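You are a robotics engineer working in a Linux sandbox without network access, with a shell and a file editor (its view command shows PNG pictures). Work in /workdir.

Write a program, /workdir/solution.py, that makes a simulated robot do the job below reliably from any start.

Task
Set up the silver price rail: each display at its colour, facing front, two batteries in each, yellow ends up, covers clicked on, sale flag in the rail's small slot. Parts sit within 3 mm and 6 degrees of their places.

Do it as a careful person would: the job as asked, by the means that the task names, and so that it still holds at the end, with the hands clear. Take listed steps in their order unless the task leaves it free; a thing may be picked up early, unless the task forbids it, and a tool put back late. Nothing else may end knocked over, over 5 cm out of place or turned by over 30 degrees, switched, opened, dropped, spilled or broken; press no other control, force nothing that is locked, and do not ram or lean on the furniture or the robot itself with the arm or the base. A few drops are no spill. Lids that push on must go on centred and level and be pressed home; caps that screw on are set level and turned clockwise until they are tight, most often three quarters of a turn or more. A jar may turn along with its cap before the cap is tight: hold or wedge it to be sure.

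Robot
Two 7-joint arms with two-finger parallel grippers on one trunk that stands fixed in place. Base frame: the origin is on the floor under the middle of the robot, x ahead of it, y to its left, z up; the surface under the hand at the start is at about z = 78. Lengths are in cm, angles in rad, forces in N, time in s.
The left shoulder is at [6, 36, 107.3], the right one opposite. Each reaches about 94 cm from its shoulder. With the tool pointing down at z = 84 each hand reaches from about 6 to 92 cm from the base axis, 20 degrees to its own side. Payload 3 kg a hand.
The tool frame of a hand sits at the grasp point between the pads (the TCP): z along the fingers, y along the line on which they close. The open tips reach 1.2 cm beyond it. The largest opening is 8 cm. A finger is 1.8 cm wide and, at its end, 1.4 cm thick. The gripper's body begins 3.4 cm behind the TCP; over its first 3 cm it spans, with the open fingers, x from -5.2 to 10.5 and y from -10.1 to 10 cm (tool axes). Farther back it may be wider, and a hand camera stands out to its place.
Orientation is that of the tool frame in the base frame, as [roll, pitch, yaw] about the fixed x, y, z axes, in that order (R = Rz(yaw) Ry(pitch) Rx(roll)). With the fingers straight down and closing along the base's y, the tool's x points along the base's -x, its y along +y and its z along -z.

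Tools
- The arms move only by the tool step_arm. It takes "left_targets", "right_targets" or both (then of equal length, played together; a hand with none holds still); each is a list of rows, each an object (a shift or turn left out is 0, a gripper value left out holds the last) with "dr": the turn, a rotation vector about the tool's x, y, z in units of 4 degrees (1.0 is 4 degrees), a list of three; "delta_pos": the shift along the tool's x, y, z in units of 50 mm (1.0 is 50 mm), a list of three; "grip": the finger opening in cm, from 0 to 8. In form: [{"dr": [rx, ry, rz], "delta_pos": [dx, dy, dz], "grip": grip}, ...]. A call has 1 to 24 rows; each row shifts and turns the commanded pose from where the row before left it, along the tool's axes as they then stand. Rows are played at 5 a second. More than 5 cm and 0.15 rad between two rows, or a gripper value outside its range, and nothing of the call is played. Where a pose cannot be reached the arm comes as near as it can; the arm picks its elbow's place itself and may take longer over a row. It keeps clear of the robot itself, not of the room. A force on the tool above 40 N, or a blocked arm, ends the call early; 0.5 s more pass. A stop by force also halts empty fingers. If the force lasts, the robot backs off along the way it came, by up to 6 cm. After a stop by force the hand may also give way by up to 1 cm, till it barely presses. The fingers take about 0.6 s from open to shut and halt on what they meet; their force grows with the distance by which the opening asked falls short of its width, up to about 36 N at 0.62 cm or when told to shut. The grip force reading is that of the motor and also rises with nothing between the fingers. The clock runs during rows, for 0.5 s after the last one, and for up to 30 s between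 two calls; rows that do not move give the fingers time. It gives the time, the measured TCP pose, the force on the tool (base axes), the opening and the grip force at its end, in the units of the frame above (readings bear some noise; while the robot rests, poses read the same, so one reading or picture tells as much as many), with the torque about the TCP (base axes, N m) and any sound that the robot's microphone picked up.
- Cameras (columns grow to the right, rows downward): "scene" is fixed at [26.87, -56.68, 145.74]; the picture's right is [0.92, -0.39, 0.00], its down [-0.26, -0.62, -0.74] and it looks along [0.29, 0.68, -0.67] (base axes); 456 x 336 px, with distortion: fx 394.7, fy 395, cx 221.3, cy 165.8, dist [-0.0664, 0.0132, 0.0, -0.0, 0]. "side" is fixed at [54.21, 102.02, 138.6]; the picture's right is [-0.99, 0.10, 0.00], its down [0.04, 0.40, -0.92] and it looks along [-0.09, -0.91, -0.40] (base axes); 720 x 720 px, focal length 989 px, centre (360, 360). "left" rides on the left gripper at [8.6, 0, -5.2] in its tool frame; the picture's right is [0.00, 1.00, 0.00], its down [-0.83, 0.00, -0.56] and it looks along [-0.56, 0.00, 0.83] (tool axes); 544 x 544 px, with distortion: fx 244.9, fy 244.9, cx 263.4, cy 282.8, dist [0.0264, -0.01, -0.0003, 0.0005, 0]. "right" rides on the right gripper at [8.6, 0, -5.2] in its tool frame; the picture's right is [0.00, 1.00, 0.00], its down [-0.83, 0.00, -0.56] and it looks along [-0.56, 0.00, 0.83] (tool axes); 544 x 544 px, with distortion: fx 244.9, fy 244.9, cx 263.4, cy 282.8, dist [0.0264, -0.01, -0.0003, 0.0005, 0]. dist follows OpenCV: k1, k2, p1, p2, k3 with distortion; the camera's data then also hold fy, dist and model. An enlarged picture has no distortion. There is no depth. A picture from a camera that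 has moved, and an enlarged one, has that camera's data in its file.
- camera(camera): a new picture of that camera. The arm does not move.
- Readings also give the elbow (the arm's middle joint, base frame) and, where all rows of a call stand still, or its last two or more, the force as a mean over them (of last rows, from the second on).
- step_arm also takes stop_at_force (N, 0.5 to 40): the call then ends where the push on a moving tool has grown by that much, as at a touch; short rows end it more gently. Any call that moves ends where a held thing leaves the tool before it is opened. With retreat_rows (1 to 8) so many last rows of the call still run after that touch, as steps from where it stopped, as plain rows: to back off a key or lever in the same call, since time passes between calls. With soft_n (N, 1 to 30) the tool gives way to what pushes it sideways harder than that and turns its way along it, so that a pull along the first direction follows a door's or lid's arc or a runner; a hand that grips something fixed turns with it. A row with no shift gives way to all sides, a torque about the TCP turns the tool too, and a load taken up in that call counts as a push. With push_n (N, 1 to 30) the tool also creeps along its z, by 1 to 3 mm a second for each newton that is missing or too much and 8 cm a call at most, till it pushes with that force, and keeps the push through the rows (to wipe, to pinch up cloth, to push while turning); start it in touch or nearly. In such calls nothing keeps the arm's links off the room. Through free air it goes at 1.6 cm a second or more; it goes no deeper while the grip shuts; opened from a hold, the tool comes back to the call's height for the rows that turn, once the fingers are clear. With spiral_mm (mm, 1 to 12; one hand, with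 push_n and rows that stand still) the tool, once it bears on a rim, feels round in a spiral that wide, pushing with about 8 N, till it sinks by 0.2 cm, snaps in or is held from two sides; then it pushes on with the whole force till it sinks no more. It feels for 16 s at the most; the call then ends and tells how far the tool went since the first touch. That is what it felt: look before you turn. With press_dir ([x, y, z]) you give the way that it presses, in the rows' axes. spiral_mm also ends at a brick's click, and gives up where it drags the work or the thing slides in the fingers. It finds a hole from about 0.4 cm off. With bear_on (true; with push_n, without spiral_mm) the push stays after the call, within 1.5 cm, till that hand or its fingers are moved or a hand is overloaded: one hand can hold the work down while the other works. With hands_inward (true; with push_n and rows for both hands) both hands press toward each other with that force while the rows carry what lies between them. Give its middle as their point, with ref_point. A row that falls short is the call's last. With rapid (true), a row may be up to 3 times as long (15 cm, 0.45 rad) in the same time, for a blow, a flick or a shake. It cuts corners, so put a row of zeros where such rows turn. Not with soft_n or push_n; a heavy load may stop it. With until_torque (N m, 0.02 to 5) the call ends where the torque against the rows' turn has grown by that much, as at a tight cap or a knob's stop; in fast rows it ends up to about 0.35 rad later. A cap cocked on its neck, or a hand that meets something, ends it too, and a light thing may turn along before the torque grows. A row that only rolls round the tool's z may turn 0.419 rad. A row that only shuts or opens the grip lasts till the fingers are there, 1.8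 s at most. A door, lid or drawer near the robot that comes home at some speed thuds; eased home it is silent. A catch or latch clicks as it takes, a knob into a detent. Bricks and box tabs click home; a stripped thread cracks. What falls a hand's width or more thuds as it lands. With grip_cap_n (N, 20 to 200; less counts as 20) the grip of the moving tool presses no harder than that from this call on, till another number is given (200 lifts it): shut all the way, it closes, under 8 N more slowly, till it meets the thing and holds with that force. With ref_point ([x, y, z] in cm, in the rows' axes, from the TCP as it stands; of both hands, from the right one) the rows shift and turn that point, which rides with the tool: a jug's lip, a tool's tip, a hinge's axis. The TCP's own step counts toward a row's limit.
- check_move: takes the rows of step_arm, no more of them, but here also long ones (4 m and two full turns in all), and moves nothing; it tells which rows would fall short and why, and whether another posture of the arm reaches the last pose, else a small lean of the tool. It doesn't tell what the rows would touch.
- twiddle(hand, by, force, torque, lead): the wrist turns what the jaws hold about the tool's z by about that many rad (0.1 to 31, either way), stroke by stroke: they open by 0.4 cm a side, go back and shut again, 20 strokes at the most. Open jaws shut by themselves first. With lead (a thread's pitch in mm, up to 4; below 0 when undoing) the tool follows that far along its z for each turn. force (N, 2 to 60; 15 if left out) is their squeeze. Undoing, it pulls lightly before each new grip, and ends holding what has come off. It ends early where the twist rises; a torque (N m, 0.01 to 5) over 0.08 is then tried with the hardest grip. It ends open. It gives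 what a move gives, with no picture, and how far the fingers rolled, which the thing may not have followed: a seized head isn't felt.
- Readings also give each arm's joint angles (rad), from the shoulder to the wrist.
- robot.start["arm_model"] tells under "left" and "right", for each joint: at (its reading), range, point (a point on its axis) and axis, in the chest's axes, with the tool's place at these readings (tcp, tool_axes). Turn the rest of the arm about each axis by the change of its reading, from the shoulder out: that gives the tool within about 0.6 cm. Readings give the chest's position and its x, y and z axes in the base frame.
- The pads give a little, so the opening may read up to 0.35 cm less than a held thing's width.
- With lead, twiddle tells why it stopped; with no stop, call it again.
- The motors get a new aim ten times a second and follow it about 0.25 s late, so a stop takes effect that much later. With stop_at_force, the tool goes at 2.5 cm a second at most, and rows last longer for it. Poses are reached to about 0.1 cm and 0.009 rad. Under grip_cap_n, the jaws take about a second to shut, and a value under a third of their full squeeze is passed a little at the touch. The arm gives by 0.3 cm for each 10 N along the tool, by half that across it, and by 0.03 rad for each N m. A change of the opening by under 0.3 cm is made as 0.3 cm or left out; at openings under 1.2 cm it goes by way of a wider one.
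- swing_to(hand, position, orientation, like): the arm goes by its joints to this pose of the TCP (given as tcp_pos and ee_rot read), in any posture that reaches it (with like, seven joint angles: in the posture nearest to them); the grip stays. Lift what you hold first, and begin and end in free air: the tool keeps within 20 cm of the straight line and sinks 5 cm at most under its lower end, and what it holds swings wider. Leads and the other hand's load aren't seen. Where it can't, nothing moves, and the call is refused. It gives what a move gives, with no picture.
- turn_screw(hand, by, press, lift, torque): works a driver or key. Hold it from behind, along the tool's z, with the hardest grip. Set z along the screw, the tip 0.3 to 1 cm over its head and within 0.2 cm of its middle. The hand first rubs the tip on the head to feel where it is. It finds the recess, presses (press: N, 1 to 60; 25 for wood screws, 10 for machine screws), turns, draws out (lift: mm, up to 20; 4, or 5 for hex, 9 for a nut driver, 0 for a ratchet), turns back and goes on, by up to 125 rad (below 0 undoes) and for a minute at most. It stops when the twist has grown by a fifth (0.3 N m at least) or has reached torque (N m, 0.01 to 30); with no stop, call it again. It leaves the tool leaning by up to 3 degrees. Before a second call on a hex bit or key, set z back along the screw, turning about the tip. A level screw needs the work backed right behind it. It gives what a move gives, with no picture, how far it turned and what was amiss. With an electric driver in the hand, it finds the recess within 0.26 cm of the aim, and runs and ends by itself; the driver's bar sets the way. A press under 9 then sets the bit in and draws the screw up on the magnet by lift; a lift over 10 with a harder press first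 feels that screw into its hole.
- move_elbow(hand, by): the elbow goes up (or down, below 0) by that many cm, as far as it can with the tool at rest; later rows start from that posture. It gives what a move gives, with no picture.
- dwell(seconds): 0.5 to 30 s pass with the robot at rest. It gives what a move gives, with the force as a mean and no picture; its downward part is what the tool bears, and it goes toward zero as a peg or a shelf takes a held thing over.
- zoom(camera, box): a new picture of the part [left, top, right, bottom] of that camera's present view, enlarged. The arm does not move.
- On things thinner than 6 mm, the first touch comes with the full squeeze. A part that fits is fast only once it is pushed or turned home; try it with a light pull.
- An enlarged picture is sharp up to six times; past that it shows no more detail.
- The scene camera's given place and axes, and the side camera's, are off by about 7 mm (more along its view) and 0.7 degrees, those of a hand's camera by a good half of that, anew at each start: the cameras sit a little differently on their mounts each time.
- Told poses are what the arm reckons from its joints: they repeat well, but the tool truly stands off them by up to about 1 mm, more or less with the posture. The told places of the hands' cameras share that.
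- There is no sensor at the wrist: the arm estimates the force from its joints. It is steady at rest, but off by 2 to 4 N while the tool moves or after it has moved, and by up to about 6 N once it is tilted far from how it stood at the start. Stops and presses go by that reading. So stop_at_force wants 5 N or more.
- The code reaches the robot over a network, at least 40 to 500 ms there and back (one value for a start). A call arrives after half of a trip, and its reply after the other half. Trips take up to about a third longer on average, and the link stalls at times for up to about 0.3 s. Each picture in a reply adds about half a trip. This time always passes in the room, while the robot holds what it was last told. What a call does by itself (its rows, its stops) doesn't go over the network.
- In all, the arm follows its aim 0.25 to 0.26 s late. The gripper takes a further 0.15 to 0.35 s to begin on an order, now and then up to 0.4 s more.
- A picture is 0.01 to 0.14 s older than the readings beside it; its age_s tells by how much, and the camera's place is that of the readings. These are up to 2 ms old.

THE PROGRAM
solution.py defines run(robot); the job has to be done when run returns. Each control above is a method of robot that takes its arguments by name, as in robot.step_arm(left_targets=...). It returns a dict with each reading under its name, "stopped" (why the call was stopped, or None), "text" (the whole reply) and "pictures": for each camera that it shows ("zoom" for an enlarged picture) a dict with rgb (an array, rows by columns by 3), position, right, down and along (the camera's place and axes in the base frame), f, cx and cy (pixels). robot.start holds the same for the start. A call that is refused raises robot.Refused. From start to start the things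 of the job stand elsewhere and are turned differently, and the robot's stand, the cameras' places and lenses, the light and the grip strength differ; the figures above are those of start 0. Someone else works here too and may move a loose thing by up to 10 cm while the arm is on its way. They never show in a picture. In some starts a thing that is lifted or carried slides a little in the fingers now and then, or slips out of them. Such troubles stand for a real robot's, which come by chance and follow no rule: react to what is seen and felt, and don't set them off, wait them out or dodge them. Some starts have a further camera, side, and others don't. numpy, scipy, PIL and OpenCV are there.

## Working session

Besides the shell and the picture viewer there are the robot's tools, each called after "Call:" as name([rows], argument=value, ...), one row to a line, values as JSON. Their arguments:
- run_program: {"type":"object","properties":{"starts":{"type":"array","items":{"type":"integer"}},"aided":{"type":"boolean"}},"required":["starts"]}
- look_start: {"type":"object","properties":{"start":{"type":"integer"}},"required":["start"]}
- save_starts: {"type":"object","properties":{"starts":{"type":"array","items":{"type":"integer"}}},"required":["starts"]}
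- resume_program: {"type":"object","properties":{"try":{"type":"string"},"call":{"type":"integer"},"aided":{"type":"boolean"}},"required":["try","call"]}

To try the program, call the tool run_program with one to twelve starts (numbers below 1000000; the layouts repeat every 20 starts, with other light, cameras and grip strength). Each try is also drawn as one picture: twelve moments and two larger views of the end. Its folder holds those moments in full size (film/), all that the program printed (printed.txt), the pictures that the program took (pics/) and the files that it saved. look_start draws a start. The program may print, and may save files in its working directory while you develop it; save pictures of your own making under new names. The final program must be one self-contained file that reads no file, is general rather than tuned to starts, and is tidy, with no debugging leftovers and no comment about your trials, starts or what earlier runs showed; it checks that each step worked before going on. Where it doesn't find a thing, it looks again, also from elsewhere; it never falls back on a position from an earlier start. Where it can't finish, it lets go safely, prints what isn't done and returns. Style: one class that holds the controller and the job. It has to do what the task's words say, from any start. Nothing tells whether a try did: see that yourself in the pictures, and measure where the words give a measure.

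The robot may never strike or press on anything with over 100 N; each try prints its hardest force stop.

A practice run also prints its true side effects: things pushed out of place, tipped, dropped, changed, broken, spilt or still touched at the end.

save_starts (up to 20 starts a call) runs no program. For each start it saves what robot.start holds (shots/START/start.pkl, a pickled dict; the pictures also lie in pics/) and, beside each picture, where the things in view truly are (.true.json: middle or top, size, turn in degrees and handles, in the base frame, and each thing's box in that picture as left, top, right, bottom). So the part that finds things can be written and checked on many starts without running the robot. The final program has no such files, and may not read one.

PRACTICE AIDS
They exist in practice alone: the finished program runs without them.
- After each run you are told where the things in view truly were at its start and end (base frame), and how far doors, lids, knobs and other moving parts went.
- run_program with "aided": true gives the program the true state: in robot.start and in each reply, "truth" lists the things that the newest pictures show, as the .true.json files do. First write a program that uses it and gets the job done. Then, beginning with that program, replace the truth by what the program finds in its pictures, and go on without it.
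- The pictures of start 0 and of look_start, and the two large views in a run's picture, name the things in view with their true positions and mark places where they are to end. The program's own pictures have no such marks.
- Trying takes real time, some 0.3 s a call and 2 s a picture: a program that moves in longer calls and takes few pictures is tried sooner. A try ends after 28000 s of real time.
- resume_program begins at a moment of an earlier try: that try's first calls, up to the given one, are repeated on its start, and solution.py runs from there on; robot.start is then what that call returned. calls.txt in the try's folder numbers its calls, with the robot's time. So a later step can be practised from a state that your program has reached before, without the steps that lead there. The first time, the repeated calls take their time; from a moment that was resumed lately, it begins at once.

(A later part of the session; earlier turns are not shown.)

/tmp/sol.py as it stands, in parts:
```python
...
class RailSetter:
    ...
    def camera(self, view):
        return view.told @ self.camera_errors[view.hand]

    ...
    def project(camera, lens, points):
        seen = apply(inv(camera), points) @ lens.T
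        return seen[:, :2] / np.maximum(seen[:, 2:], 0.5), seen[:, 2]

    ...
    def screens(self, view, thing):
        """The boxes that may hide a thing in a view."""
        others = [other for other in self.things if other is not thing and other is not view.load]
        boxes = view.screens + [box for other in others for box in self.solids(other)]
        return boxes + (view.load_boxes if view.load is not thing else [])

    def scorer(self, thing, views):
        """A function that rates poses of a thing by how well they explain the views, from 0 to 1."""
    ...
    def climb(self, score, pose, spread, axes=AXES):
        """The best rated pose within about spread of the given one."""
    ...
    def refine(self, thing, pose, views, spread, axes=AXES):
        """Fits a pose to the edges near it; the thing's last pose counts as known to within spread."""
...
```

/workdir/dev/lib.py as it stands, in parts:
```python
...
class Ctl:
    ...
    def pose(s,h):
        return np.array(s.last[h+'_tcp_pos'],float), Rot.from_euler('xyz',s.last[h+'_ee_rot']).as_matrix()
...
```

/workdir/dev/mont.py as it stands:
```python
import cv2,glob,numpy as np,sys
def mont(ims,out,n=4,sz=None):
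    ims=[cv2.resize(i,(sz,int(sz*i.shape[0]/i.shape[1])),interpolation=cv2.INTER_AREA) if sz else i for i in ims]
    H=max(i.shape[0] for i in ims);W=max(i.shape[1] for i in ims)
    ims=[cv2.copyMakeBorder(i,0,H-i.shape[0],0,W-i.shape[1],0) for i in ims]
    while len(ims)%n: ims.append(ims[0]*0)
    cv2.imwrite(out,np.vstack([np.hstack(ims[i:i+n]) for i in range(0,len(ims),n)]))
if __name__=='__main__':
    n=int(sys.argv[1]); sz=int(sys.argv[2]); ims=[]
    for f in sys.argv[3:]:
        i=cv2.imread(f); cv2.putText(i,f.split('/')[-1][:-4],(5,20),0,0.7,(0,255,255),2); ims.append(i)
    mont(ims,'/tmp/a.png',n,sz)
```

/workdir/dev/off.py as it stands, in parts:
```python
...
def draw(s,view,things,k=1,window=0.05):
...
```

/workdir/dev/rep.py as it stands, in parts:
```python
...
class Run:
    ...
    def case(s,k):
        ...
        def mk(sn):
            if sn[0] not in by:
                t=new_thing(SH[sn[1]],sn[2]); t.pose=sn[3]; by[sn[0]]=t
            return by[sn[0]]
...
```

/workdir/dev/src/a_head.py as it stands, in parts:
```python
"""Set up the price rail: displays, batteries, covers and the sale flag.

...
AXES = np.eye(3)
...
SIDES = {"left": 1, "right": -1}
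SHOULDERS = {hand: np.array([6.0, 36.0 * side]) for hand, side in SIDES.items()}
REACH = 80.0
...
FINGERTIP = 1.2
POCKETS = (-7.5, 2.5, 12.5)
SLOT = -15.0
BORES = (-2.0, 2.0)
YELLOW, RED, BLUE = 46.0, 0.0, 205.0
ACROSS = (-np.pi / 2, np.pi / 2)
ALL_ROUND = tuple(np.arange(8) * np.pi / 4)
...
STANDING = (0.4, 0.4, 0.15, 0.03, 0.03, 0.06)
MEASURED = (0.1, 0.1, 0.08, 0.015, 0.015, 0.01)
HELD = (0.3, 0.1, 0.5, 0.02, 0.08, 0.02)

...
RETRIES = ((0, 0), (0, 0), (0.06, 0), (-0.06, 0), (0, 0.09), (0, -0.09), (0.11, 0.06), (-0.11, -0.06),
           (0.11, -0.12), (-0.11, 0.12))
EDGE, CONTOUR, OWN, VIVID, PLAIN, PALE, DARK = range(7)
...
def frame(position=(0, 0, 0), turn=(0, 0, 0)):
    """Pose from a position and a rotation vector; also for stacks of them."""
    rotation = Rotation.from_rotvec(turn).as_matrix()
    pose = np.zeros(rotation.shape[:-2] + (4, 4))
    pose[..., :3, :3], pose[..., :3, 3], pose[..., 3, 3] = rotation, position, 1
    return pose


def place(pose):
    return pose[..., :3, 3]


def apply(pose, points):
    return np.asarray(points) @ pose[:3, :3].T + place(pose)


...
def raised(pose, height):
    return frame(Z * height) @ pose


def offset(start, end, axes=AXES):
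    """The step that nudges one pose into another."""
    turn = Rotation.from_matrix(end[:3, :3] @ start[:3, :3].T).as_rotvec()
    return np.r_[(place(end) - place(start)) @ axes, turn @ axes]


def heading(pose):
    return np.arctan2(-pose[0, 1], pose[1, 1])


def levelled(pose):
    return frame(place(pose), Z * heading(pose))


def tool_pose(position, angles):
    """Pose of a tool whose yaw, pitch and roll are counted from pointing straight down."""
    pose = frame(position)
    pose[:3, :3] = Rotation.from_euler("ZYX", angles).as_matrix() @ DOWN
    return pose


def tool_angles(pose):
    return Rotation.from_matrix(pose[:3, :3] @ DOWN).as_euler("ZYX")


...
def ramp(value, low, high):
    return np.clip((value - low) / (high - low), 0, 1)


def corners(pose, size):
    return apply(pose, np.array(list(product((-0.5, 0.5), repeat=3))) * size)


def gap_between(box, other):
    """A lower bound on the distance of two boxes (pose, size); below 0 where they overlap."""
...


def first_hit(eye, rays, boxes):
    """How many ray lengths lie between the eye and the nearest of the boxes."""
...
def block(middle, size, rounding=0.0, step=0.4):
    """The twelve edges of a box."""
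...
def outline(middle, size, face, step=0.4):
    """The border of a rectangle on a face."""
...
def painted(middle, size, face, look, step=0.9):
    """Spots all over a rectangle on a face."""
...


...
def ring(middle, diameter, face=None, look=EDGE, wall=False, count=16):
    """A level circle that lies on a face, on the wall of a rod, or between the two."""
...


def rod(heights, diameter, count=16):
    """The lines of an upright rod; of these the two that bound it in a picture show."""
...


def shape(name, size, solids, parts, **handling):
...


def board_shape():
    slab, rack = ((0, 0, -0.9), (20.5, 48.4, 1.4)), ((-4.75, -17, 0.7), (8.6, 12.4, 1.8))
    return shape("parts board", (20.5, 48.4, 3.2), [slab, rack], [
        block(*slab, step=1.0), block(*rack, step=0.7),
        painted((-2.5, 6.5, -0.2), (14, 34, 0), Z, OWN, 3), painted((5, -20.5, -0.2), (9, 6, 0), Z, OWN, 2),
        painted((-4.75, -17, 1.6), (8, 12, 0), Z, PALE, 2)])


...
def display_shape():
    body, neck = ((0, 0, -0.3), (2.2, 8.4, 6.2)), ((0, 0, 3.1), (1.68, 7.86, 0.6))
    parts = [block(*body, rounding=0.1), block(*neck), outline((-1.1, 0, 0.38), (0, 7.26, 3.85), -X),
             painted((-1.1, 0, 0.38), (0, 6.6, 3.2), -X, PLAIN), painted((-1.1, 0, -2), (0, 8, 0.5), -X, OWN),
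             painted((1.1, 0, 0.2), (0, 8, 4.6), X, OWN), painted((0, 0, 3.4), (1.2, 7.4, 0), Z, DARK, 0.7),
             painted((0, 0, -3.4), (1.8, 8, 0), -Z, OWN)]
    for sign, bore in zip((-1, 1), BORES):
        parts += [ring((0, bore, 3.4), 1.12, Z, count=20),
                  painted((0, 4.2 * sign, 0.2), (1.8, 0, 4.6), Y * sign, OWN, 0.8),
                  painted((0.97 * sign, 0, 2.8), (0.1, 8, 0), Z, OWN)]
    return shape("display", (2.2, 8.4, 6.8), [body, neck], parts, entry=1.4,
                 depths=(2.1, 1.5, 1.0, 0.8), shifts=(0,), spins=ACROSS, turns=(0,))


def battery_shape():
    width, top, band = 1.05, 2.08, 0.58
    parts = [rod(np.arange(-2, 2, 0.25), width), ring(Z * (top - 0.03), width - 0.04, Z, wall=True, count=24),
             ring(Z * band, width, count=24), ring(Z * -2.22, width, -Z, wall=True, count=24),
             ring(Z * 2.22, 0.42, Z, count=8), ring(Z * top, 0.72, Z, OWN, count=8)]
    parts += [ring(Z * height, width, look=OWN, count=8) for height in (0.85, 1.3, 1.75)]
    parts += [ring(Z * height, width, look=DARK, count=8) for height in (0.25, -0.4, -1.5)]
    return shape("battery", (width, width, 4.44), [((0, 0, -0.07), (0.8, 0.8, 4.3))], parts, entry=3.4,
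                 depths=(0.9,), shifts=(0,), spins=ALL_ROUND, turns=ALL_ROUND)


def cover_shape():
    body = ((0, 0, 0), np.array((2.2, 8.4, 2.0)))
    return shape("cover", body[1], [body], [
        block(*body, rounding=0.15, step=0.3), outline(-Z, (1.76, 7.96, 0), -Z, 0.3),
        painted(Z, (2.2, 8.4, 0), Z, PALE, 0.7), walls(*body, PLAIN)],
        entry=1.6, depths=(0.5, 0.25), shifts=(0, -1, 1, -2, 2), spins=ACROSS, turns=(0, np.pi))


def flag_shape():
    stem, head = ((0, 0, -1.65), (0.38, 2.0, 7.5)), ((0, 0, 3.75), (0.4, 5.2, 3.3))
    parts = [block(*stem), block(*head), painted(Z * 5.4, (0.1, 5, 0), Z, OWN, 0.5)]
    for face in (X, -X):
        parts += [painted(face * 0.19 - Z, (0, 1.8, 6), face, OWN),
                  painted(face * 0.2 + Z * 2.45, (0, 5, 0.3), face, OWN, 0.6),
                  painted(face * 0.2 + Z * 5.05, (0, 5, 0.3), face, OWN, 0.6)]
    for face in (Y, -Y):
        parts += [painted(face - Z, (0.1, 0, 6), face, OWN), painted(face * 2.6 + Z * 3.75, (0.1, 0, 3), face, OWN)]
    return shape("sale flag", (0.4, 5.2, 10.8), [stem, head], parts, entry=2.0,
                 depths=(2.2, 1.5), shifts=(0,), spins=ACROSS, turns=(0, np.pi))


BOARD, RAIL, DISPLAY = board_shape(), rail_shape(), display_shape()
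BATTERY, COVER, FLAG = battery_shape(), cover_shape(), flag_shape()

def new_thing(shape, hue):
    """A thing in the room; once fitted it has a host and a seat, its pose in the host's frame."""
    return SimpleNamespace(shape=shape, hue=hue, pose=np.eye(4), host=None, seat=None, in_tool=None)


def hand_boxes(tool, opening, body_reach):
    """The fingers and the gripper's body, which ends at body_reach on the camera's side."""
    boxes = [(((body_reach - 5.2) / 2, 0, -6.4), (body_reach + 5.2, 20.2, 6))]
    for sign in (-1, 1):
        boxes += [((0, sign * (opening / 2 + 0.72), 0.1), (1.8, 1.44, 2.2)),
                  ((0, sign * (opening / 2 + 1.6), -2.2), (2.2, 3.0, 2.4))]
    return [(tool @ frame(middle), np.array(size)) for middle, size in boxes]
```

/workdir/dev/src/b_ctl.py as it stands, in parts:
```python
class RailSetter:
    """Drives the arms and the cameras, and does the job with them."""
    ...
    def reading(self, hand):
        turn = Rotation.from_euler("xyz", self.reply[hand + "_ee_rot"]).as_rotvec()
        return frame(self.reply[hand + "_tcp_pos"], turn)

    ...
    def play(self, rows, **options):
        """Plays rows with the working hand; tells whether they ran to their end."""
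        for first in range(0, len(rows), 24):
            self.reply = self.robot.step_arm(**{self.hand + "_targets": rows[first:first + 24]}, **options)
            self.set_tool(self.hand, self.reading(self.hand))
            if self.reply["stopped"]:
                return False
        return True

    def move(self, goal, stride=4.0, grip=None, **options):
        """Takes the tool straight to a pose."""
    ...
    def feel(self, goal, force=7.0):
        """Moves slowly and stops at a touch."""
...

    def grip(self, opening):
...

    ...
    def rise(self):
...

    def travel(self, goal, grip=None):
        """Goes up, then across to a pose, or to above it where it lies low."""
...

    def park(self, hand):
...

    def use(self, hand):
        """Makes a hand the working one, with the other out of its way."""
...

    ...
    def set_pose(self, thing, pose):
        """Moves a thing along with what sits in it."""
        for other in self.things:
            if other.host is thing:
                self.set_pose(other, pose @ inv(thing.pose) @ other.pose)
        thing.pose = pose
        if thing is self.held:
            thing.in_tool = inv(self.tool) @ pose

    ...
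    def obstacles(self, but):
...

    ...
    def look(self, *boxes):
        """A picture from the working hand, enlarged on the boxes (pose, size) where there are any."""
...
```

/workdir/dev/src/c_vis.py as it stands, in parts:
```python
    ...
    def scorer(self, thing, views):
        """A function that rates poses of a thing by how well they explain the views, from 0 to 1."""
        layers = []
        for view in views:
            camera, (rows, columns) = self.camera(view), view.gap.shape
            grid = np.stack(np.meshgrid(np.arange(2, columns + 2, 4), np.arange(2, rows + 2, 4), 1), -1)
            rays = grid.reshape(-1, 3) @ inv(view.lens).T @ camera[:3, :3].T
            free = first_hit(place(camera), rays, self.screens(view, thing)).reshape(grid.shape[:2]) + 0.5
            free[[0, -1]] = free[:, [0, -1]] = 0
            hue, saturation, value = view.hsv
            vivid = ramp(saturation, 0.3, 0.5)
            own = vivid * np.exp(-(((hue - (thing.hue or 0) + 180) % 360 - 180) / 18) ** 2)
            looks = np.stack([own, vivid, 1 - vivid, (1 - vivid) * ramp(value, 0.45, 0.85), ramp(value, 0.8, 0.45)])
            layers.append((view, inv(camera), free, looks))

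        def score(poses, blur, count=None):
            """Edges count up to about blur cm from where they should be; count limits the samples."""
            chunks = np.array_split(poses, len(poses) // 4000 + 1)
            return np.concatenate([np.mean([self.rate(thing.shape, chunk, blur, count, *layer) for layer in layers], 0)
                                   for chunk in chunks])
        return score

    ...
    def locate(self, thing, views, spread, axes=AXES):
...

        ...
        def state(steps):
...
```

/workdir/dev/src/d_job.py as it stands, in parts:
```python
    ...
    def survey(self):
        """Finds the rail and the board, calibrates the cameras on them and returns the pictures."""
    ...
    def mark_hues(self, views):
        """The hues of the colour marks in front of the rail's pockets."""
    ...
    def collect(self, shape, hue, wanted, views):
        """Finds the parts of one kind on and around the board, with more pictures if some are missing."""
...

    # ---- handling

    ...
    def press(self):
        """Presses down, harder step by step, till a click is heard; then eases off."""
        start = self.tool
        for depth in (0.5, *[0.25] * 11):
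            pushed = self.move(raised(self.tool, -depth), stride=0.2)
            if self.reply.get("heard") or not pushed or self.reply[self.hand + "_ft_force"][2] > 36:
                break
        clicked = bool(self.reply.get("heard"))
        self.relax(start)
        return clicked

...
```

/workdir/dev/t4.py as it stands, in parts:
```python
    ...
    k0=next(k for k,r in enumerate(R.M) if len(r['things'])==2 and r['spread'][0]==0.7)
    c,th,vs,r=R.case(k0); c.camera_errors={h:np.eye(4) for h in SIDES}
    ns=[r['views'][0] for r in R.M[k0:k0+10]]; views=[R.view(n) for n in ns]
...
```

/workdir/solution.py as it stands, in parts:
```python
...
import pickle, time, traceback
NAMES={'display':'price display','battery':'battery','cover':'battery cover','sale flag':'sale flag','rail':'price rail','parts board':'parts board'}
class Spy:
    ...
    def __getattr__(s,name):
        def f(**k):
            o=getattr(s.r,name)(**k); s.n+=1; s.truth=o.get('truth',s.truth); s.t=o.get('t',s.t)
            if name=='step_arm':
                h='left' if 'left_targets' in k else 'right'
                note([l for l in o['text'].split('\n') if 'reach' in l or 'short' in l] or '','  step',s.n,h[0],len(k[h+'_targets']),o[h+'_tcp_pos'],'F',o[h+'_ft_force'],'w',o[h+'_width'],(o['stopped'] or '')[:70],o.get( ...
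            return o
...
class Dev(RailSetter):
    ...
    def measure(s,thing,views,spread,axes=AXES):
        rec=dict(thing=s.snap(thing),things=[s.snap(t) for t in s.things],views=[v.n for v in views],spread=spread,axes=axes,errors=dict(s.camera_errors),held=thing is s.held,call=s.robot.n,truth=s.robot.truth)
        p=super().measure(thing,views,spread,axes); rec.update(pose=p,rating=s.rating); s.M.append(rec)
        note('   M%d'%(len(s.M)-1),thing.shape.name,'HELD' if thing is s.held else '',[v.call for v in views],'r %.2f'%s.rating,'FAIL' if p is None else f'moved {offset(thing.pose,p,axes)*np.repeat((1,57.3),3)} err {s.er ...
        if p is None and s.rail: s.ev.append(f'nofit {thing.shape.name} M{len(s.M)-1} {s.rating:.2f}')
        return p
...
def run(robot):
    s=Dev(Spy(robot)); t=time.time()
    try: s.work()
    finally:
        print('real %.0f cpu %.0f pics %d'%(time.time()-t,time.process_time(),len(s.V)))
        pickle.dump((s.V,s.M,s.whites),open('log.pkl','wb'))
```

```bash
cd /workdir/dev; python3 - <<'EOF'
p='src/a_head.py'; s=open(p).read()
old=s[s.index('def battery_shape'):s.index('def cover_shape')]
new='''def battery_shape():
    width, top, band = 1.04, 2.1, 0.76
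    parts = [rod(np.arange(-2, 2, 0.25), width), ring(Z * top, width, Z, wall=True, count=24),
             ring(Z * band, width, count=24), ring(Z * -2.12, width - 0.02, -Z, wall=True, count=24),
             ring(Z * 2.22, 0.38, Z, count=8), ring(Z * top, 0.72, Z, OWN, count=8)]
    parts += [ring(Z * height, width, look=OWN, count=8) for height in (1.0, 1.4, 1.8)]
    parts += [ring(Z * height, width, look=DARK, count=8) for height in (0.4, -0.3, -1.5)]
    return shape("battery", (width, width, 4.44), [((0, 0, -0.07), (0.8, 0.8, 4.3))], parts, entry=3.4,
                 width=width, depths=(0.9,), shifts=(0,), spins=ALL_ROUND, turns=ALL_ROUND)


'''
s=s.replace(old,new)
s=s.replace('''body, neck = ((0, 0, -0.3), (2.2, 8.4, 6.2)), ((0, 0, 3.1), (1.68, 7.86, 0.6))
    parts = [block(*body, rounding=0.1), block(*neck), outline((-1.1, 0, 0.38), (0, 7.26, 3.85), -X),''','''body, neck = ((0, 0, -0.26), (2.2, 8.4, 6.12)), ((0, 0, 3.1), (1.6, 7.76, 0.6))
    parts = [block(*body, rounding=0.1), block(*neck), outline((-1.1, 0, 0.37), (0, 7.23, 3.82), -X),''')
s=s.replace('''entry=1.4,
                 depths=(2.1''','''entry=1.4,
                 width=2.2, depths=(2.1''')
s=s.replace("entry=1.6, depths","entry=1.6, width=2.2, depths")
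s=s.replace("depths=(2.2, 1.5), shifts=(0,), spins=ACROSS, turns=(0, np.pi))","width=5.2, depths=(0.5, 0.2), shifts=(0,), spins=(0, np.pi), turns=(0, np.pi))")
open(p,'w').write(s)
EOF
cat > t8.py <<'EOF'
# overlay with spots coloured by how they score
from rep import *
from mont import mont
def spots(c,th,v,size=600):
    im=draw(c,v,[th]); cam=c.camera(v); S=th.shape.spots; eye=apply(inv(th.pose),place(cam))
    facing=((eye-S['point'])*S['faces'][:,0]).sum(1)>0; w=apply(th.pose,S['point']); px,d=c.project(cam,v.lens,w)
    seen=facing&(first_hit(place(cam),w-place(cam),c.screens(v,th))>0.97)&((px>0)&(px<543)).all(1)
    layer=c.scorer(th,[v]).__closure__
    looks=[x.cell_contents for x in layer if isinstance(x.cell_contents,list)][0][0][-1]
    by={}
    for p,l in zip(px[seen].round().astype(int),S['look'][seen]):
        f=float(looks[l-OWN,p[1],p[0]]); by.setdefault(int(l),[]).append(f)
        cv2.circle(im,tuple(p.tolist()),3,(255,255,0) if f>0.5 else (255,0,255),-1)
    print(th.shape.name,'r %.2f'%c.scorer(th,[v])(th.pose[None],blur=0.06)[0],{k:(len(x),round(np.mean(x),2)) for k,x in by.items()})
    return cv2.resize(im,(size,size))
if __name__=='__main__':
    R=Run(sys.argv[1]); ims=[]
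    for k in sys.argv[2].split(','):
        k,*j=map(int,k.split(':')); c,th,vs,r=R.case(k)
        if r['pose'] is not None and len(sys.argv)<4: th.pose=r['pose']
        elif len(sys.argv)>3 and sys.argv[3]=='fit': th.pose=c.refine(th,c.climb(c.scorer(th,vs),th.pose,np.array(r['spread']),r['axes']),vs,np.array(r['spread']),r['axes'])
        ims.append(spots(c,th,vs[j[0] if j else -1],500))
    mont(ims,'/tmp/a.png',3)
EOF
grep -n "board" ../runs/018_start0/log.txt | cut -c1-60 | head -14; python3 t8.py 018_start0 134,144,147,13,17,53
```

```text
17:   M2 parts board  [4] r 0.60 moved [ 0.    0.03  0.02  0
28:   M13 parts board  [4] r 0.60 moved [-0.  0.  0.  0.  0.
29:   M14 parts board  [6] r 0.59 moved [-0.04  0.06  0.13 -
30:   M15 parts board  [8] r 0.61 moved [ 0.17  0.05 -0.07 -
31:   M16 parts board  [10] r 0.63 moved [ 0.23  0.11  0.05 
32:   M17 parts board  [12] r 0.52 moved [ 0.58  0.29  0.24 
33:   M18 parts board  [16] r 0.60 moved [0.54 0.09 0.06 0.0
34:   M19 parts board  [18] r 0.67 moved [ 0.27  0.22 -0.03 
35:   M20 parts board  [20] r 0.49 FAIL 
36:   M21 parts board  [22] r 0.48 FAIL 
37:   M22 parts board  [24] r 0.48 FAIL 
cover r 0.55 {5: (36, np.float64(0.14)), 4: (4, np.float64(1.0))}
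cover r 0.64 {5: (36, np.float64(0.36)), 4: (4, np.float64(1.0))}
display r 0.59 {2: (14, np.float64(0.61))}
parts board r 0.60 {2: (67, np.float64(0.37)), 5: (24, np.float64(0.79))}
parts board r 0.52 {2: (57, np.float64(0.53)), 5: (20, np.float64(0.47))}
rail r 0.61 {3: (5, np.float64(1.0)), 4: (3, np.float64(1.0))}
```

View /tmp/a.png

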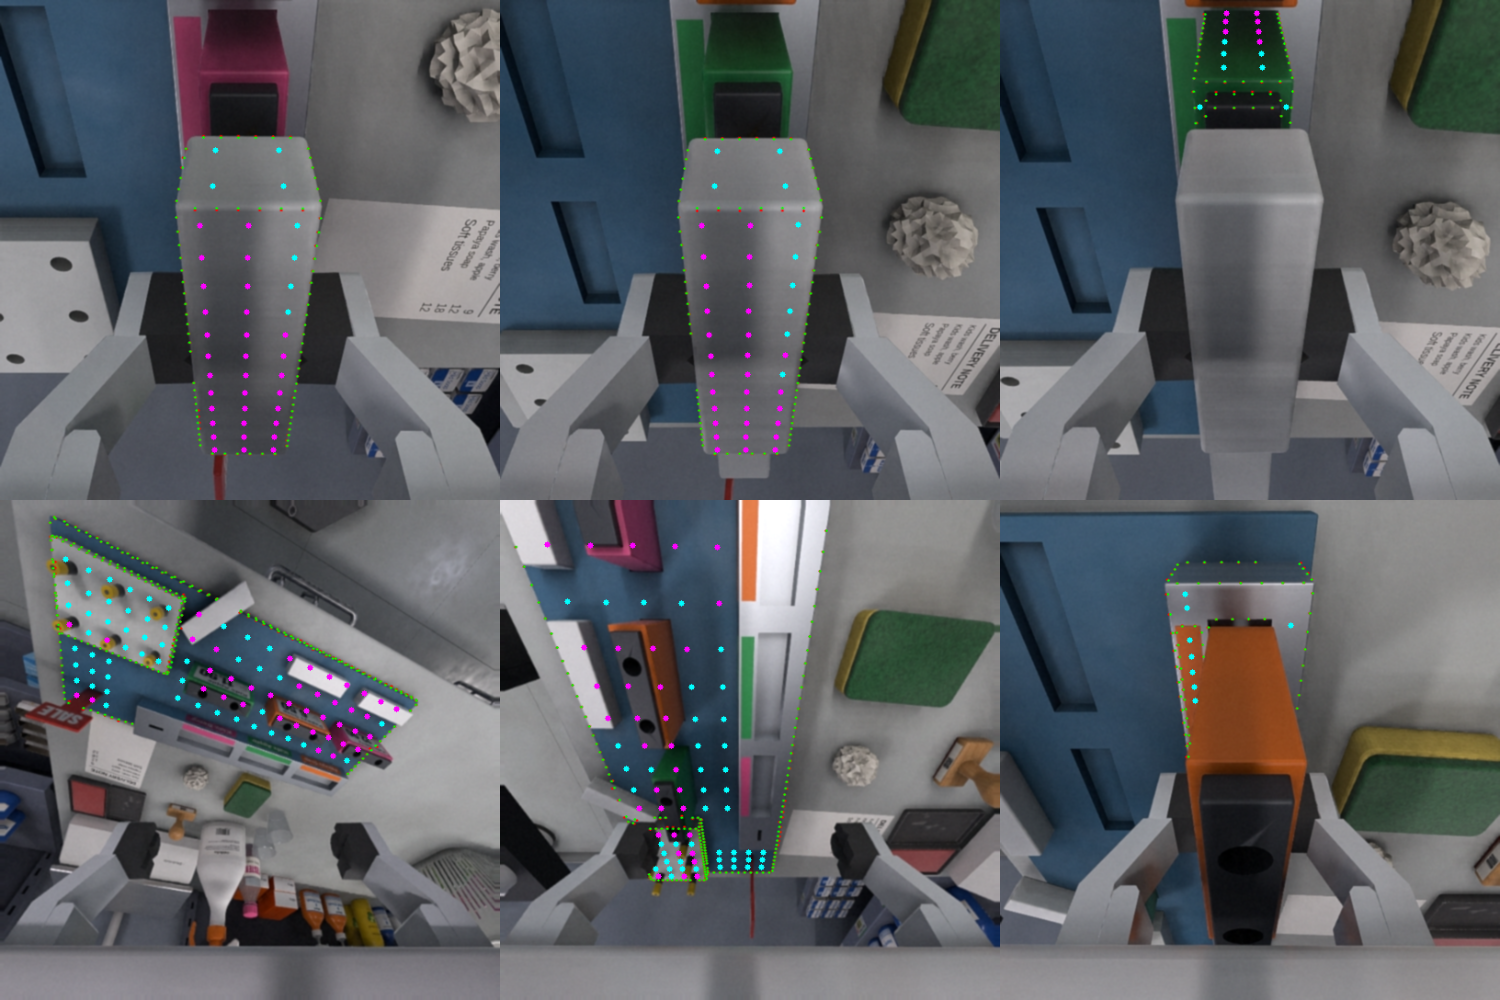

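```bash
cd /workdir/dev; cp -r src src_v1; python3 - <<'EOF'
p='src/a_head.py'; s=open(p).read()
s=s.replace('''painted((-2.5, 6.5, -0.2), (14, 34, 0), Z, OWN, 3), painted((5, -20.5, -0.2), (9, 6, 0), Z, OWN, 2),''','''painted((2.3, 0, -0.2), (3.6, 48, 0), Z, OWN, 1.8), painted((7, -21.5, -0.2), (6, 5, 0), Z, OWN, 2),''')
s=s.replace('''HELD = (0.3''','''LEVEL = (0.3, 0.3, 0.1, 0.002, 0.002, 0.02)
HELD = (0.3''')
old=s[s.index('def new_thing'):s.index('def hand_boxes')]
s=s.replace(old,'''def new_thing(shape, hue):
    """A thing in the room. A part is given a host and a seat: the mouth of its place in the host's frame."""
    return SimpleNamespace(shape=shape, hue=hue, pose=np.eye(4), in_tool=None, host=None, seat=None,
                           fitted=False, clicked=False)


''')
open(p,'w').write(s)
p='src/b_ctl.py'; s=open(p).read()
s=s.replace("if other.host is thing:","if other.host is thing and other.fitted:")
open(p,'w').write(s)
p='src/c_vis.py'; s=open(p).read()
s=s.replace("ramp(value, 0.45, 0.85)","ramp(value, 0.25, 0.6)")
open(p,'w').write(s)
p='src/d_job.py'; s=open(p).read()
head=s[:s.index("    # ---- handling")]
body='''    # ---- planning

    def clearance(self, tool, opening, part):
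        """How far the hand would be from the table and from every thing but the part."""
        boxes = hand_boxes(tool, opening, body_reach=10.5)
        table = apply(self.board.pose, (0, 0, -1.6))[2]
        gaps = [corners(*box)[:, 2].min() - table for box in boxes]
        return min(gaps + [gap_between(*pair) for pair in product(boxes, self.obstacles(but=part))])

    def headroom(self, tool, part):
        """How far above a pose the hand has to stay to let go of the part freely."""
        return next((lift for lift in np.arange(0, 2.5, 0.1)
                     if self.clearance(raised(tool, lift), part.shape.width + 1, part) > 0.15), np.inf)

    @staticmethod
    def strain(hand, tool):
        """How awkward a pose is for an arm."""
        distance = norm(place(tool)[:2] - SHOULDERS[hand])
        yaw = tool_angles(tool)[0] * SIDES[hand]
        if distance > REACH:
            return np.inf
        return ((yaw + np.pi / 4) / (np.pi / 2)) ** 4 + 0.3 * abs(yaw) + 0.3 * max(0, distance - 72)

    @staticmethod
    def goal(part):
        """Where a part is to end, upright, with its host as last measured."""
        return raised(levelled(part.host.pose @ part.seat), part.shape.size[2] / 2 - part.shape.entry)

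    @staticmethod
    def grasp_pose(part, hold):
        """The tool at its place on the part, but pointing straight down even if the part leans."""
        return tool_pose(place(part.pose @ hold), (tool_angles(part.pose @ hold)[0], 0, 0))

    def plan(self, part):
        """The easiest grasp that is free of collisions both at the part and at its seat, or None."""
        shape, plans = part.shape, []
        for hand, depth, shift, spin, turn in product(SIDES, shape.depths, shape.shifts, shape.spins, shape.turns):
            hold = tool_pose((0, shift, shape.size[2] / 2 - depth), (spin, 0, 0))
            grasp, release = self.grasp_pose(part, hold), self.goal(part) @ frame(turn=Z * turn) @ hold
            cost = (self.strain(hand, grasp) + self.strain(hand, release) + (hand != self.hand)
                    + 3 * (shape.depths[0] - depth) + abs(shift))
            plans.append(SimpleNamespace(hand=hand, hold=hold, turn=turn, grasp=grasp, release=release, cost=cost))
        for plan in sorted((plan for plan in plans if plan.cost < 30), key=lambda plan: plan.cost):
            for plan.opening in shape.width + np.array([2.0, 1.0]):
                if (self.clearance(plan.grasp, plan.opening, part) > 0.15
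                        and self.headroom(plan.release, part) <= max(0.2, shape.entry - 1.8)):
                    return plan
        return None

    # ---- handling

    @staticmethod
    def box(thing):
        return thing.pose, thing.shape.size

    def holding(self):
        """Tells whether the part is still between the fingers."""
        if self.held and self.opening < 0.55 * self.held.shape.width:
            self.held = None
        return self.held is not None

    def pick(self, part, plan):
        """Takes the part and draws it out of its place."""
        self.use(plan.hand)
        self.travel(plan.grasp, grip=plan.opening)
        if not self.locate(part, [self.look(self.box(part))], STANDING):
            return False
        grasp = self.grasp_pose(part, plan.hold)
        self.move(raised(grasp, self.top(part) + FINGERTIP + 0.6 - place(grasp)[2]))
        if not self.locate(part, [self.look(self.box(part))], STANDING):
            return False
        grasp = self.grasp_pose(part, plan.hold)
        if not self.feel(grasp) and place(self.tool)[2] > place(grasp)[2] + 0.3:
            return False
        self.grip(0)
        if abs(self.opening - part.shape.width) > 0.35:
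            self.grip(plan.opening)
            return False
        self.held, part.in_tool, part.seat = part, inv(plan.hold), part.seat @ frame(turn=Z * plan.turn)
        self.feel(raised(self.tool, 2.5), force=15)
        return self.holding()

    def look_at_seat(self, part):
        """An enlarged picture of a part and of the stretch of its host that shows where its seat is."""
        size = (5.0, 14.0, 0.0) if part.host is self.rail else (2.2, 8.4, 3.0)
        middle = place(part.seat) if part.host is self.rail else Z * 2
        return self.look(self.box(part), (part.host.pose @ frame(middle), np.array(size)))

    def measure_load(self, view):
        return self.locate(self.held, [view], HELD, self.tool[:3, :3])

    def carry(self, part):
        """Brings the held part beside and above its seat and measures both; returns that picture."""
        for _ in range(3):
            tool = self.goal(part) @ inv(part.in_tool)
            aside = 3.0 * np.sign(tool[:2, 1] @ (SHOULDERS[self.hand] - place(tool)[:2]))
            self.travel(tool @ frame(Y * aside))
            if not self.holding():
                return None
            view = self.look_at_seat(part)
            self.measure_load(view)
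            if self.locate(part.host, [view], LEVEL if part.host is self.rail else STANDING):
                return view
            if not self.find_again(self.rail):
                return None
        return None

    def line_up(self, part, shift, first_view, heights):
        """Lowers the held part to just above its seat, correcting by what each picture shows."""
        foot, outline_size = frame(-Z * part.shape.size[2] / 2), part.shape.size * (X + Y)
        for height in heights:
            self.feel(self.goal(part) @ frame((*shift, part.shape.entry + height)) @ inv(part.in_tool))
            if not self.holding():
                return False
            view = self.look_at_seat(part)
            measured = self.measure_load(view)
            self.locate(part.host, [first_view, view], np.minimum(MEASURED, LEVEL) if part.host is self.rail else MEASURED)
            miss = corners(part.pose @ foot, outline_size) - corners(self.goal(part) @ frame((*shift, 0)) @ foot, outline_size)
            if measured and height < 0.5 and abs(miss[:, :2]).max() < 0.06:
                break
        return True

    def standoff(self, part):
        """How high a part stands over its seat; infinite if it is not in line with the seat."""
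        ends = np.outer((-0.5, 0.5), Z * part.shape.size[2])
        foot, top = apply(part.pose, ends) - apply(self.goal(part), ends)
        in_line = norm(foot[:2]) < 0.55 and norm((top - foot)[:2]) < 0.12 * part.shape.size[2] and abs(top[2] - foot[2]) < 0.5
        return foot[2] if in_line and foot[2] > -0.6 else np.inf

    def insert(self, part):
        """Sets the held part into its seat, as deep as the fingers allow."""
        first_view = self.carry(part)
        if first_view is None:
            return False
        above = raised(self.goal(part), part.shape.entry + 2.0) @ inv(part.in_tool)
        self.travel(above)
        self.move(above)
        for attempt, shift in enumerate(RETRIES):
            if not self.line_up(part, shift, first_view, (0.4, 0.4, 0.4) if attempt else (1.3, 0.4, 0.4, 0.4)):
                return False
            short = self.headroom(self.goal(part) @ inv(part.in_tool), part)
            short = short if 0.2 < short < np.inf else -0.15
            self.feel(raised(self.tool, place(self.goal(part))[2] + short - place(part.pose)[2]))
            if not self.holding():
                return False
            self.measure_load(self.look(self.box(part)))
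            if self.standoff(part) < max(short, 0) + 0.38:
                return True
            self.move(raised(self.tool, max(0.5, place(self.goal(part))[2] + part.shape.entry + 0.4 - place(part.pose)[2])))
        return False

    def press(self, part):
        """Presses on a part, harder step by step, till it clicks or the force is reached; then eases off."""
        limit = 36 if part.shape is COVER else 10
        for depth in (0.5, *[0.25] * 11):
            pushed = self.move(raised(self.tool, -depth), stride=0.2)
            part.clicked = any(sound in str(self.reply.get("heard")) for sound in ("snap", "click"))
            force = self.reply[self.hand + "_ft_force"][2]
            if part.clicked or force > limit or not pushed:
                break
        self.move(raised(self.tool, max(0.0, force / 20)))

    def push_home(self, part):
        """Presses a part that is in its seat, but not home, with the shut fingers."""
        touch = tool_pose(np.r_[place(part.pose)[:2], self.top(part) + FINGERTIP], (tool_angles(self.tool)[0], 0, 0))
        self.travel(touch, grip=0)
        self.feel(raised(touch, -0.2))
        self.press(part)
        self.rise()

    def let_go(self):
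        part, self.held = self.held, None
        self.grip(part.shape.width + 1.0)
        self.rise()

    def put_down(self, pose):
        """Sets the held part down where it came from."""
        tool = pose @ inv(self.held.in_tool)
        self.travel(tool)
        self.feel(tool)
        if self.holding():
            self.let_go()

    def transfer(self, part):
        """Takes a part to its seat; tells whether it was let go of there."""
        plan, self.origin = self.plan(part), part.pose
        if plan and self.pick(part, plan) and self.insert(part):
            if part.shape is COVER:
                self.press(part)
            self.let_go()
            return True
        if self.holding():
            self.put_down(self.origin)
        self.rise()
        return False

    def seen_in_seat(self, part):
        self.set_pose(part, self.goal(part))
        return self.locate(part, [self.look_at_seat(part)], (0.2, 0.2, 0.4, 0.03, 0.03, 0.03))

    def fit(self, part):
        """Brings a part home, whatever happens to it on the way; tells whether it is."""
        pushes = 0
        for _ in range(8):
            if self.standoff(part) < part.shape.entry - 0.4 and pushes < 2:
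                self.push_home(part)
                pushes, placed = pushes + 1, True
            else:
                pushes, placed = 0, self.transfer(part)
            if not (placed and self.seen_in_seat(part)) and not self.find_again(part):
                break
            latched = part.shape is not COVER or part.clicked or pushes == 2
            part.fitted = latched and self.standoff(part) < 0.3
            if part.fitted or part.clicked:
                break
        return part.fitted

    # ---- the job

    def work(self):
        views = self.survey()
        hues = self.mark_hues(views)
        views = [views[index] for index in (0, 5, 1, 6)]
        displays = [self.collect(DISPLAY, hue, 1, views)[0] for hue in hues]
        flags = self.collect(FLAG, RED, 1, views)
        batteries = self.collect(BATTERY, YELLOW, 6, views)
        covers = self.collect(COVER, None, 3, views)
        for battery in batteries:
            battery.pose = frame(place(battery.pose), Z * heading(self.rail.pose))
        batteries.sort(key=lambda battery: apply(inv(self.rail.pose), place(battery.pose)) @ (-0.1, 1, 0))
        covers.sort(key=lambda cover: apply(inv(self.rail.pose), place(cover.pose))[1])
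        stages = (displays, batteries, covers, flags)
        seats = ([(self.rail, (0, y, 1.5)) for y in POCKETS],
                 [(display, (0, y, 3.4)) for display in displays for y in BORES],
                 [(display, (0, 0, 4.4)) for display in displays], [(self.rail, (0, SLOT, 1.5))])
        for parts, places in zip(stages, seats):
            for part, (part.host, mouth) in zip(parts, places):
                part.seat = frame(mouth)
        self.assemble(stages)

    def assemble(self, stages):
        for parts in stages:
            waiting = [part for part in parts if not part.fitted]
            while waiting:
                plans = [self.plan(part) for part in waiting]
                part = waiting.pop(int(np.argmin([plan.hold[2, 3] if plan else np.inf for plan in plans])))
                if not self.fit(part):
                    raise RuntimeError(f"a {part.shape.name} could not be brought to its seat")
        for hand in SIDES:
            self.park(hand)


def run(robot):
    RailSetter(robot).work()
'''
open(p,'w').write(head+body)
EOF
cat > wrap.py <<'EOF'


import pickle, time, traceback, os
NAMES={'display':'price display','battery':'battery','cover':'battery cover','sale flag':'sale flag','rail':'price rail','parts board':'parts board'}
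SH={x.name:x for x in (BOARD,RAIL,DISPLAY,BATTERY,COVER,FLAG)}
class Spy:
    def __init__(s,r): s.r=r; s.start=r.start; s.Refused=r.Refused; s.truth=r.start.get('truth',[]); s.n=0; s.t=0; s.ev=[]
    def __getattr__(s,name):
        def f(**k):
            o=getattr(s.r,name)(**k); s.n+=1; s.truth=o.get('truth',s.truth); s.t=o.get('t',s.t)
            if name=='step_arm':
                h='left' if 'left_targets' in k else 'right'; st=o['stopped'] or ''
                note([l for l in o['text'].split('\n') if 'reach' in l or 'short' in l] or '','  step',s.n,h[0],len(k[h+'_targets']),o[h+'_tcp_pos'],'F',o[h+'_ft_force'],'w',o[h+'_width'],st[:90],o.get('heard',''))
                if 'left the' in st: s.ev.append(f'SLIP@{s.n} z{o[h+"_tcp_pos"][2]}')
                elif st and 'changed by' not in st: s.ev.append(f'STOP@{s.n} {st[-50:]}')
                if o.get('heard') and o['heard']!='snap': s.ev.append(f'heard {o["heard"]}@{s.n}')
            elif name not in ('zoom','camera'): note('  call',s.n,name,o.get('text','')[:300].replace('\n',' | '))
            return o
        return f
LOG=open('log.txt','w')
def note(*a): print(*a,file=LOG,flush=True)
np.set_printoptions(precision=2,suppress=True,linewidth=250)
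class Dev(RailSetter):
    def __init__(s,r):
        super().__init__(r); s.V=[]; s.M=[]; s.ev=r.ev; s.tries=0
    def snap(s,t): return (id(t),t.shape.name,t.hue,t.pose.copy())
    def make_view(s,hand,picture):
        v=super().make_view(hand,picture); v.n=len(s.V); v.call=s.robot.n
        s.V.append(dict(call=s.robot.n,hand=hand,pic={k:x for k,x in picture.items() if k!='rgb'},screens=v.screens,load=id(v.load) if v.load else None,load_boxes=v.load_boxes,tool=s.tools[hand],truth=s.robot.truth,width=s.reply[hand+'_width']))
        return v
    def err(s,th,pose):
        T=[t for t in s.robot.truth if t['name']==NAMES[th.shape.name]]
        if not T or pose is None: return None
        t=min(T,key=lambda t:norm(place(pose)-t['centre']))
        return np.r_[place(pose)-t['centre'],(np.degrees(heading(pose))-t['yaw'])%180-90 if th.shape is not BATTERY else 0,np.degrees(np.arccos(min(1,pose[2,2]))),t['tilt']]
    def measure(s,thing,views,spread,axes=AXES):
        rec=dict(thing=s.snap(thing),things=[s.snap(t) for t in s.things],views=[v.n for v in views],spread=spread,axes=axes,errors=dict(s.camera_errors),held=thing is s.held,call=s.robot.n,truth=s.robot.truth)
        p=super().measure(thing,views,spread,axes); rec.update(pose=p,rating=s.rating); s.M.append(rec)
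        note('   M%d'%(len(s.M)-1),thing.shape.name,'HELD' if thing is s.held else '',[v.call for v in views],'r %.2f'%s.rating,'FAIL' if p is None else f'moved {offset(thing.pose,p,axes)*np.repeat((1,57.3),3)} err {s.err(thing,p)}', place(inv(s.tool)@p) if thing is s.held and p is not None else '')
        if p is None and s.rail and s.tries is not None: s.ev.append(f'nofit {thing.shape.name[:3]} M{len(s.M)-1} {s.rating:.2f}')
        if p is not None and thing is s.held and norm(place(p)-place(thing.pose))>0.42: s.ev.append(f'slid {norm(place(p)-place(thing.pose)):.1f}')
        return p
    def calibrate(s,l,v):
        r=super().calibrate(l,v); note('CAL',r,[offset(np.eye(4),s.camera_errors[h])*np.repeat((1,100),3) for h in SIDES],[s.err(t,t.pose) for t in l]); return r
    def line_up(s,*a):
        s.tries+=1; return super().line_up(*a)
    def push_home(s,p):
        s.ev.append(f'push@{s.robot.n}'); return super().push_home(p)
    def find_again(s,t):
        n=s.robot.n; k=s.tries; s.tries=None; r=super().find_again(t); s.tries=k; s.ev.append(f'refind {t.shape.name}@{n} {r} {place(t.pose)} up{t.pose[2,2]:.2f}'); return r
    def dump(s):
        th=[dict(vars(t),shape=t.shape.name,host=next((i for i,o in enumerate(s.things) if o is t.host),None)) for t in s.things]
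        pickle.dump((th,{k:getattr(s,k) for k in ('hand','mounts','camera_errors','whites','lenses')}),open(f'state_{s.robot.n}.pkl','wb'))
    def load(s,path):
        th,rest=pickle.load(open(path,'rb')); vars(s).update(rest)
        s.things=[SimpleNamespace(**{**vars(new_thing(None,None)),**t,'shape':SH[t['shape']]}) for t in th]
        for t in s.things: t.host=None if t.host is None else s.things[t.host]
        s.rail,s.board=s.things[:2]
        return [[t for t in s.things if t.shape is x] for x in (DISPLAY,BATTERY,COVER,FLAG)]
    def fit(s,part):
        s.dump(); note('FIT',part.shape.name,place(part.pose),'call',s.robot.n); s.tries=0
        if s.ev: print('before:',len(s.ev),'events',end='; ')
        s.ev.clear()
        try: r=super().fit(part)
        except BaseException: note(traceback.format_exc()); print(*s.ev); raise
        note('FIT END',r,s.tries,s.ev)
        print(part.shape.name[0]+s.hand[0].upper()+str(s.tries)+('' if r else ' FAILED'),*s.ev,end='; '); s.ev.clear(); return r
RESUME=None
def run(robot):
    s=Dev(Spy(robot)); t=time.time()
    try:
        if RESUME: s.assemble(s.load(RESUME))
        else: s.work()
    finally:
        print(*s.ev,'real %.0f cpu %.0f pics %d'%(time.time()-t,time.process_time(),len(s.V)))
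        pickle.dump((s.V,s.M,s.whites),open('log.pkl','wb'))
EOF
cat > mk.sh <<'EOF'
#!/bin/bash
# mk.sh [dev [state.pkl [extra.py]]] : builds solution.py from dev/src (with the dev wrapper if asked; state = resume from that dump)
cd /workdir/dev; cat src/*.py > ../solution.py
if [ "$1" = dev ]; then cat wrap.py >> ../solution.py; [ -n "$2" ] && echo "RESUME='$2'" >> ../solution.py; [ -n "$3" ] && cat $3 >> ../solution.py; fi
python3 -m py_compile ../solution.py; rm -rf ../__pycache__
EOF
# state of run 018 before the flag, rebuilt from its log
python3 - <<'EOF'
from rep import *
R=Run('018_start0'); c,th,vs,r=R.case(160); out=[]
for t in c.things:
    d=dict(vars(t),shape=t.shape.name)
    if t.shape is FLAG: d.update(host=0,seat=frame((0,SLOT,1.5)))
    elif t.shape in (DISPLAY,BATTERY,COVER) if False else t.shape.name in ('display','battery','cover'): d.update(host=0,seat=np.eye(4),fitted=True)
    out.append(d)
mounts={h:[offset(np.eye(4),inv(v['tool'])@frame(v['pic']['position'],Rotation.from_matrix(np.array([v['pic'][k] for k in ('right','down','along')]).T).as_rotvec())) for v in R.V if v['hand']==h] for h in SIDES}
lenses={h:R.view(i).lens for i,h in enumerate(SIDES)}
pickle.dump((out,dict(hand='left',mounts=mounts,camera_errors=r['errors'],whites=R.whites,lenses=lenses)),open('/workdir/runs/018_start0/state_300.pkl','wb'))
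print([t.shape.name for t in c.things])
EOF
./mk.sh dev /workdir/runs/018_start0/state_300.pkl; grep -n "^ *\(29[89]\|30[012]\)" ../runs/018_start0/calls.txt | cut -c1-150; head -3 ../runs/018_start0/calls.txt | cut -c1-200; python3 t4.py 018_start0 rail,display,battery,cover 160
```

```text
['rail', 'parts board', 'display', 'display', 'display', 'sale flag', 'battery', 'battery', 'battery', 'battery', 'battery', 'battery', 'cover', 'cover', 'cover']
298:298 417.2 s step_arm
299:299 418.2 s step_arm
300:300 418.5 s zoom
301:301 420.4 s step_arm
302:302 423.8 s step_arm
1 2.1 s step_arm
2 4.9 s step_arm
3 7.5 s step_arm
True [array([-0.22,  0.26, -0.02,  0.16,  0.2 , -0.27]), array([-0.2 , -0.11, -0.25, -0.08, -0.37,  0.29])] [array([-0.02, -0.  , -0.12,  0.  ,  0.  ]), array([ 0.04,  0.  , -0.17,  0.03,  0.  ])]
('battery', 'free', 1) 18 mean [-0.05 -0.01 -0.06  0.    0.53  0.02] sd [0.04 0.02 0.04 0.   0.48 0.04] rating 0.66..0.92
('battery', 'free', 4) 6 mean [-0.01  0.04 -0.01  0.    0.23  0.  ] sd [0.01 0.02 0.02 0.   0.16 0.03] rating 0.59..0.68
('battery', 'held', 1) 26 mean [ 0.01 -0.   -0.13  0.    0.06  0.09] sd [0.04 0.03 0.03 0.   0.59 0.04] rating 0.80..0.90
('cover', 'free', 1) 9 mean [-0.01  0.01 -0.12  0.18  0.63  0.09] sd [0.02 0.02 0.03 0.16 0.17 0.04] rating 0.88..0.92
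('cover', 'free', 4) 3 mean [-0.02  0.   -0.09  0.1   0.27  0.08] sd [0.   0.01 0.03 0.18 0.09 0.04] rating 0.84..0.89
('cover', 'held', 1) 12 mean [-0.02  0.01 -0.1   0.18  0.23  0.05] sd [0.02 0.03 0.03 0.3  0.29 0.03] rating 0.75..0.92
('display', 'free', 1) 18 mean [-0.    0.01 -0.11  0.01  0.21  0.08] sd [0.03 0.03 0.02 0.2  0.11 0.03] rating 0.69..0.94
('display', 'free', 2) 20 mean [-0.01  0.   -0.13 -0.05  0.19  0.1 ] sd [0.03 0.03 0.02 0.23 0.12 0.02] rating 0.65..0.84
('display', 'free', 4) 3 mean [-0.04 -0.01 -0.08 -0.01  0.44  0.05] sd [0.01 0.01 0.01 0.01 0.21 0.02] rating 0.65..0.78
('display', 'held', 1) 12 mean [-0.    0.02 -0.12  0.08  0.26  0.09] sd [0.03 0.04 0.02 0.24 0.13 0.03] rating 0.75..0.91
('rail', 'free', 1) 3 mean [-0.    0.01 -0.12  0.15  1.12  0.09] sd [0.03 0.   0.02 0.06 0.58 0.01] rating 0.64..0.73
('rail', 'free', 2) 6 mean [-0.02  0.02 -0.13  0.1   1.17  0.09] sd [0.01 0.02 0.03 0.11 0.76 0.04] rating 0.63..0.69
```

Call:
resume_program(try="018_start0", call=300, aided=true)

```text
start 0: the program crashed; ended at 549 s after 100 calls; force stops 0; side effects: none; picture: runs/019_start0/film.png
truly, at the start (base frame, cm): price display middle [53.5, 4.1, 82.0], turned -90.0 degrees; battery middle [53.0, -16.0, 81.9], turned -90.0 degrees; battery middle [53.0, -20.5, 81.9], turned -90.0 degrees; price display middle [53.5, -7.3, 82.0], turned -90.0 degrees; battery middle [53.0, -25.0, 81.9], turned -90.0 degrees; battery middle [48.0, -16.0, 81.9], turned -90.0 degrees; price display middle [53.5, 15.5, 82.0], turned -90.0 degrees; battery middle [48.0, -20.5, 81.9], turned -90.0 degrees; battery middle [48.0, -25.0, 81.9], turned -90.0 degrees; sale flag middle [61.8, -23.5, 83.6], turned -90.0 degrees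; battery cover middle [47.5, 4.1, 80.4], turned -90.0 degrees; battery cover middle [46.1, -10.5, 80.4], turned 142.0 degrees; battery cover middle [47.5, 15.5, 80.4], turned -90.0 degrees; delivery note middle [74.4, -20.0, 78.0], turned -95.0 degrees; parts board middle [55.2, -3.5, 79.6], turned -90.0 degrees; crumpled paper middle [73.1, -5.6, 79.6]
truly, at the end (base frame, cm): price display middle [62.5, 13.5, 84.4], turned -90.0 degrees; battery middle [62.4, 11.5, 86.6], turned -89.0 degrees; battery middle [62.5, 1.4, 86.6], turned -89.0 degrees; price display middle [62.5, 3.4, 84.4], turned -90.0 degrees; battery middle [62.5, -8.6, 86.6], turned -90.0 degrees; battery middle [62.5, 15.4, 86.6], turned -90.0 degrees; price display middle [62.5, -6.6, 84.4], turned -90.0 degrees; battery middle [62.6, 5.5, 86.6], turned -90.0 degrees; battery middle [62.5, -4.6, 86.6], turned -90.0 degrees; sale flag middle [56.9, -23.4, 80.9], turned -89.0 degrees; battery cover middle [62.5, 3.4, 88.2], turned -90.0 degrees; battery cover middle [62.5, -6.6, 88.2], turned 90.0 degrees; battery cover middle [62.5, 13.5, 88.2], turned -90.0 degrees; parts board middle [55.3, -3.5, 79.6], turned -90.0 degrees; delivery note middle [74.4, -20.0, 78.0], turned -95.0 degrees; price rail middle [62.5, 1.0, 80.9], turned -90.0 degrees
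truly, parts that move: right bench drawer slides from 0 (shut) to 380 (open) mm: 0 at the start, 0 to 0 on the way, 0 at the end
sR10 FAILED refind sale flag@88 False [ 61.76 -23.39  84.6 ] up1.00; real 403 cpu 27 pics 38
Traceback (most recent call last):
  File "solution.py", line 1082, in run
    if RESUME: s.assemble(s.load(RESUME))
               ~~~~~~~~~~^^^^^^^^^^^^^^^^
  File "solution.py", line 1004, in assemble
    raise RuntimeError(f"a {part.shape.name} could not be brought to its seat")
RuntimeError: a sale flag could not be brought to its seat
```

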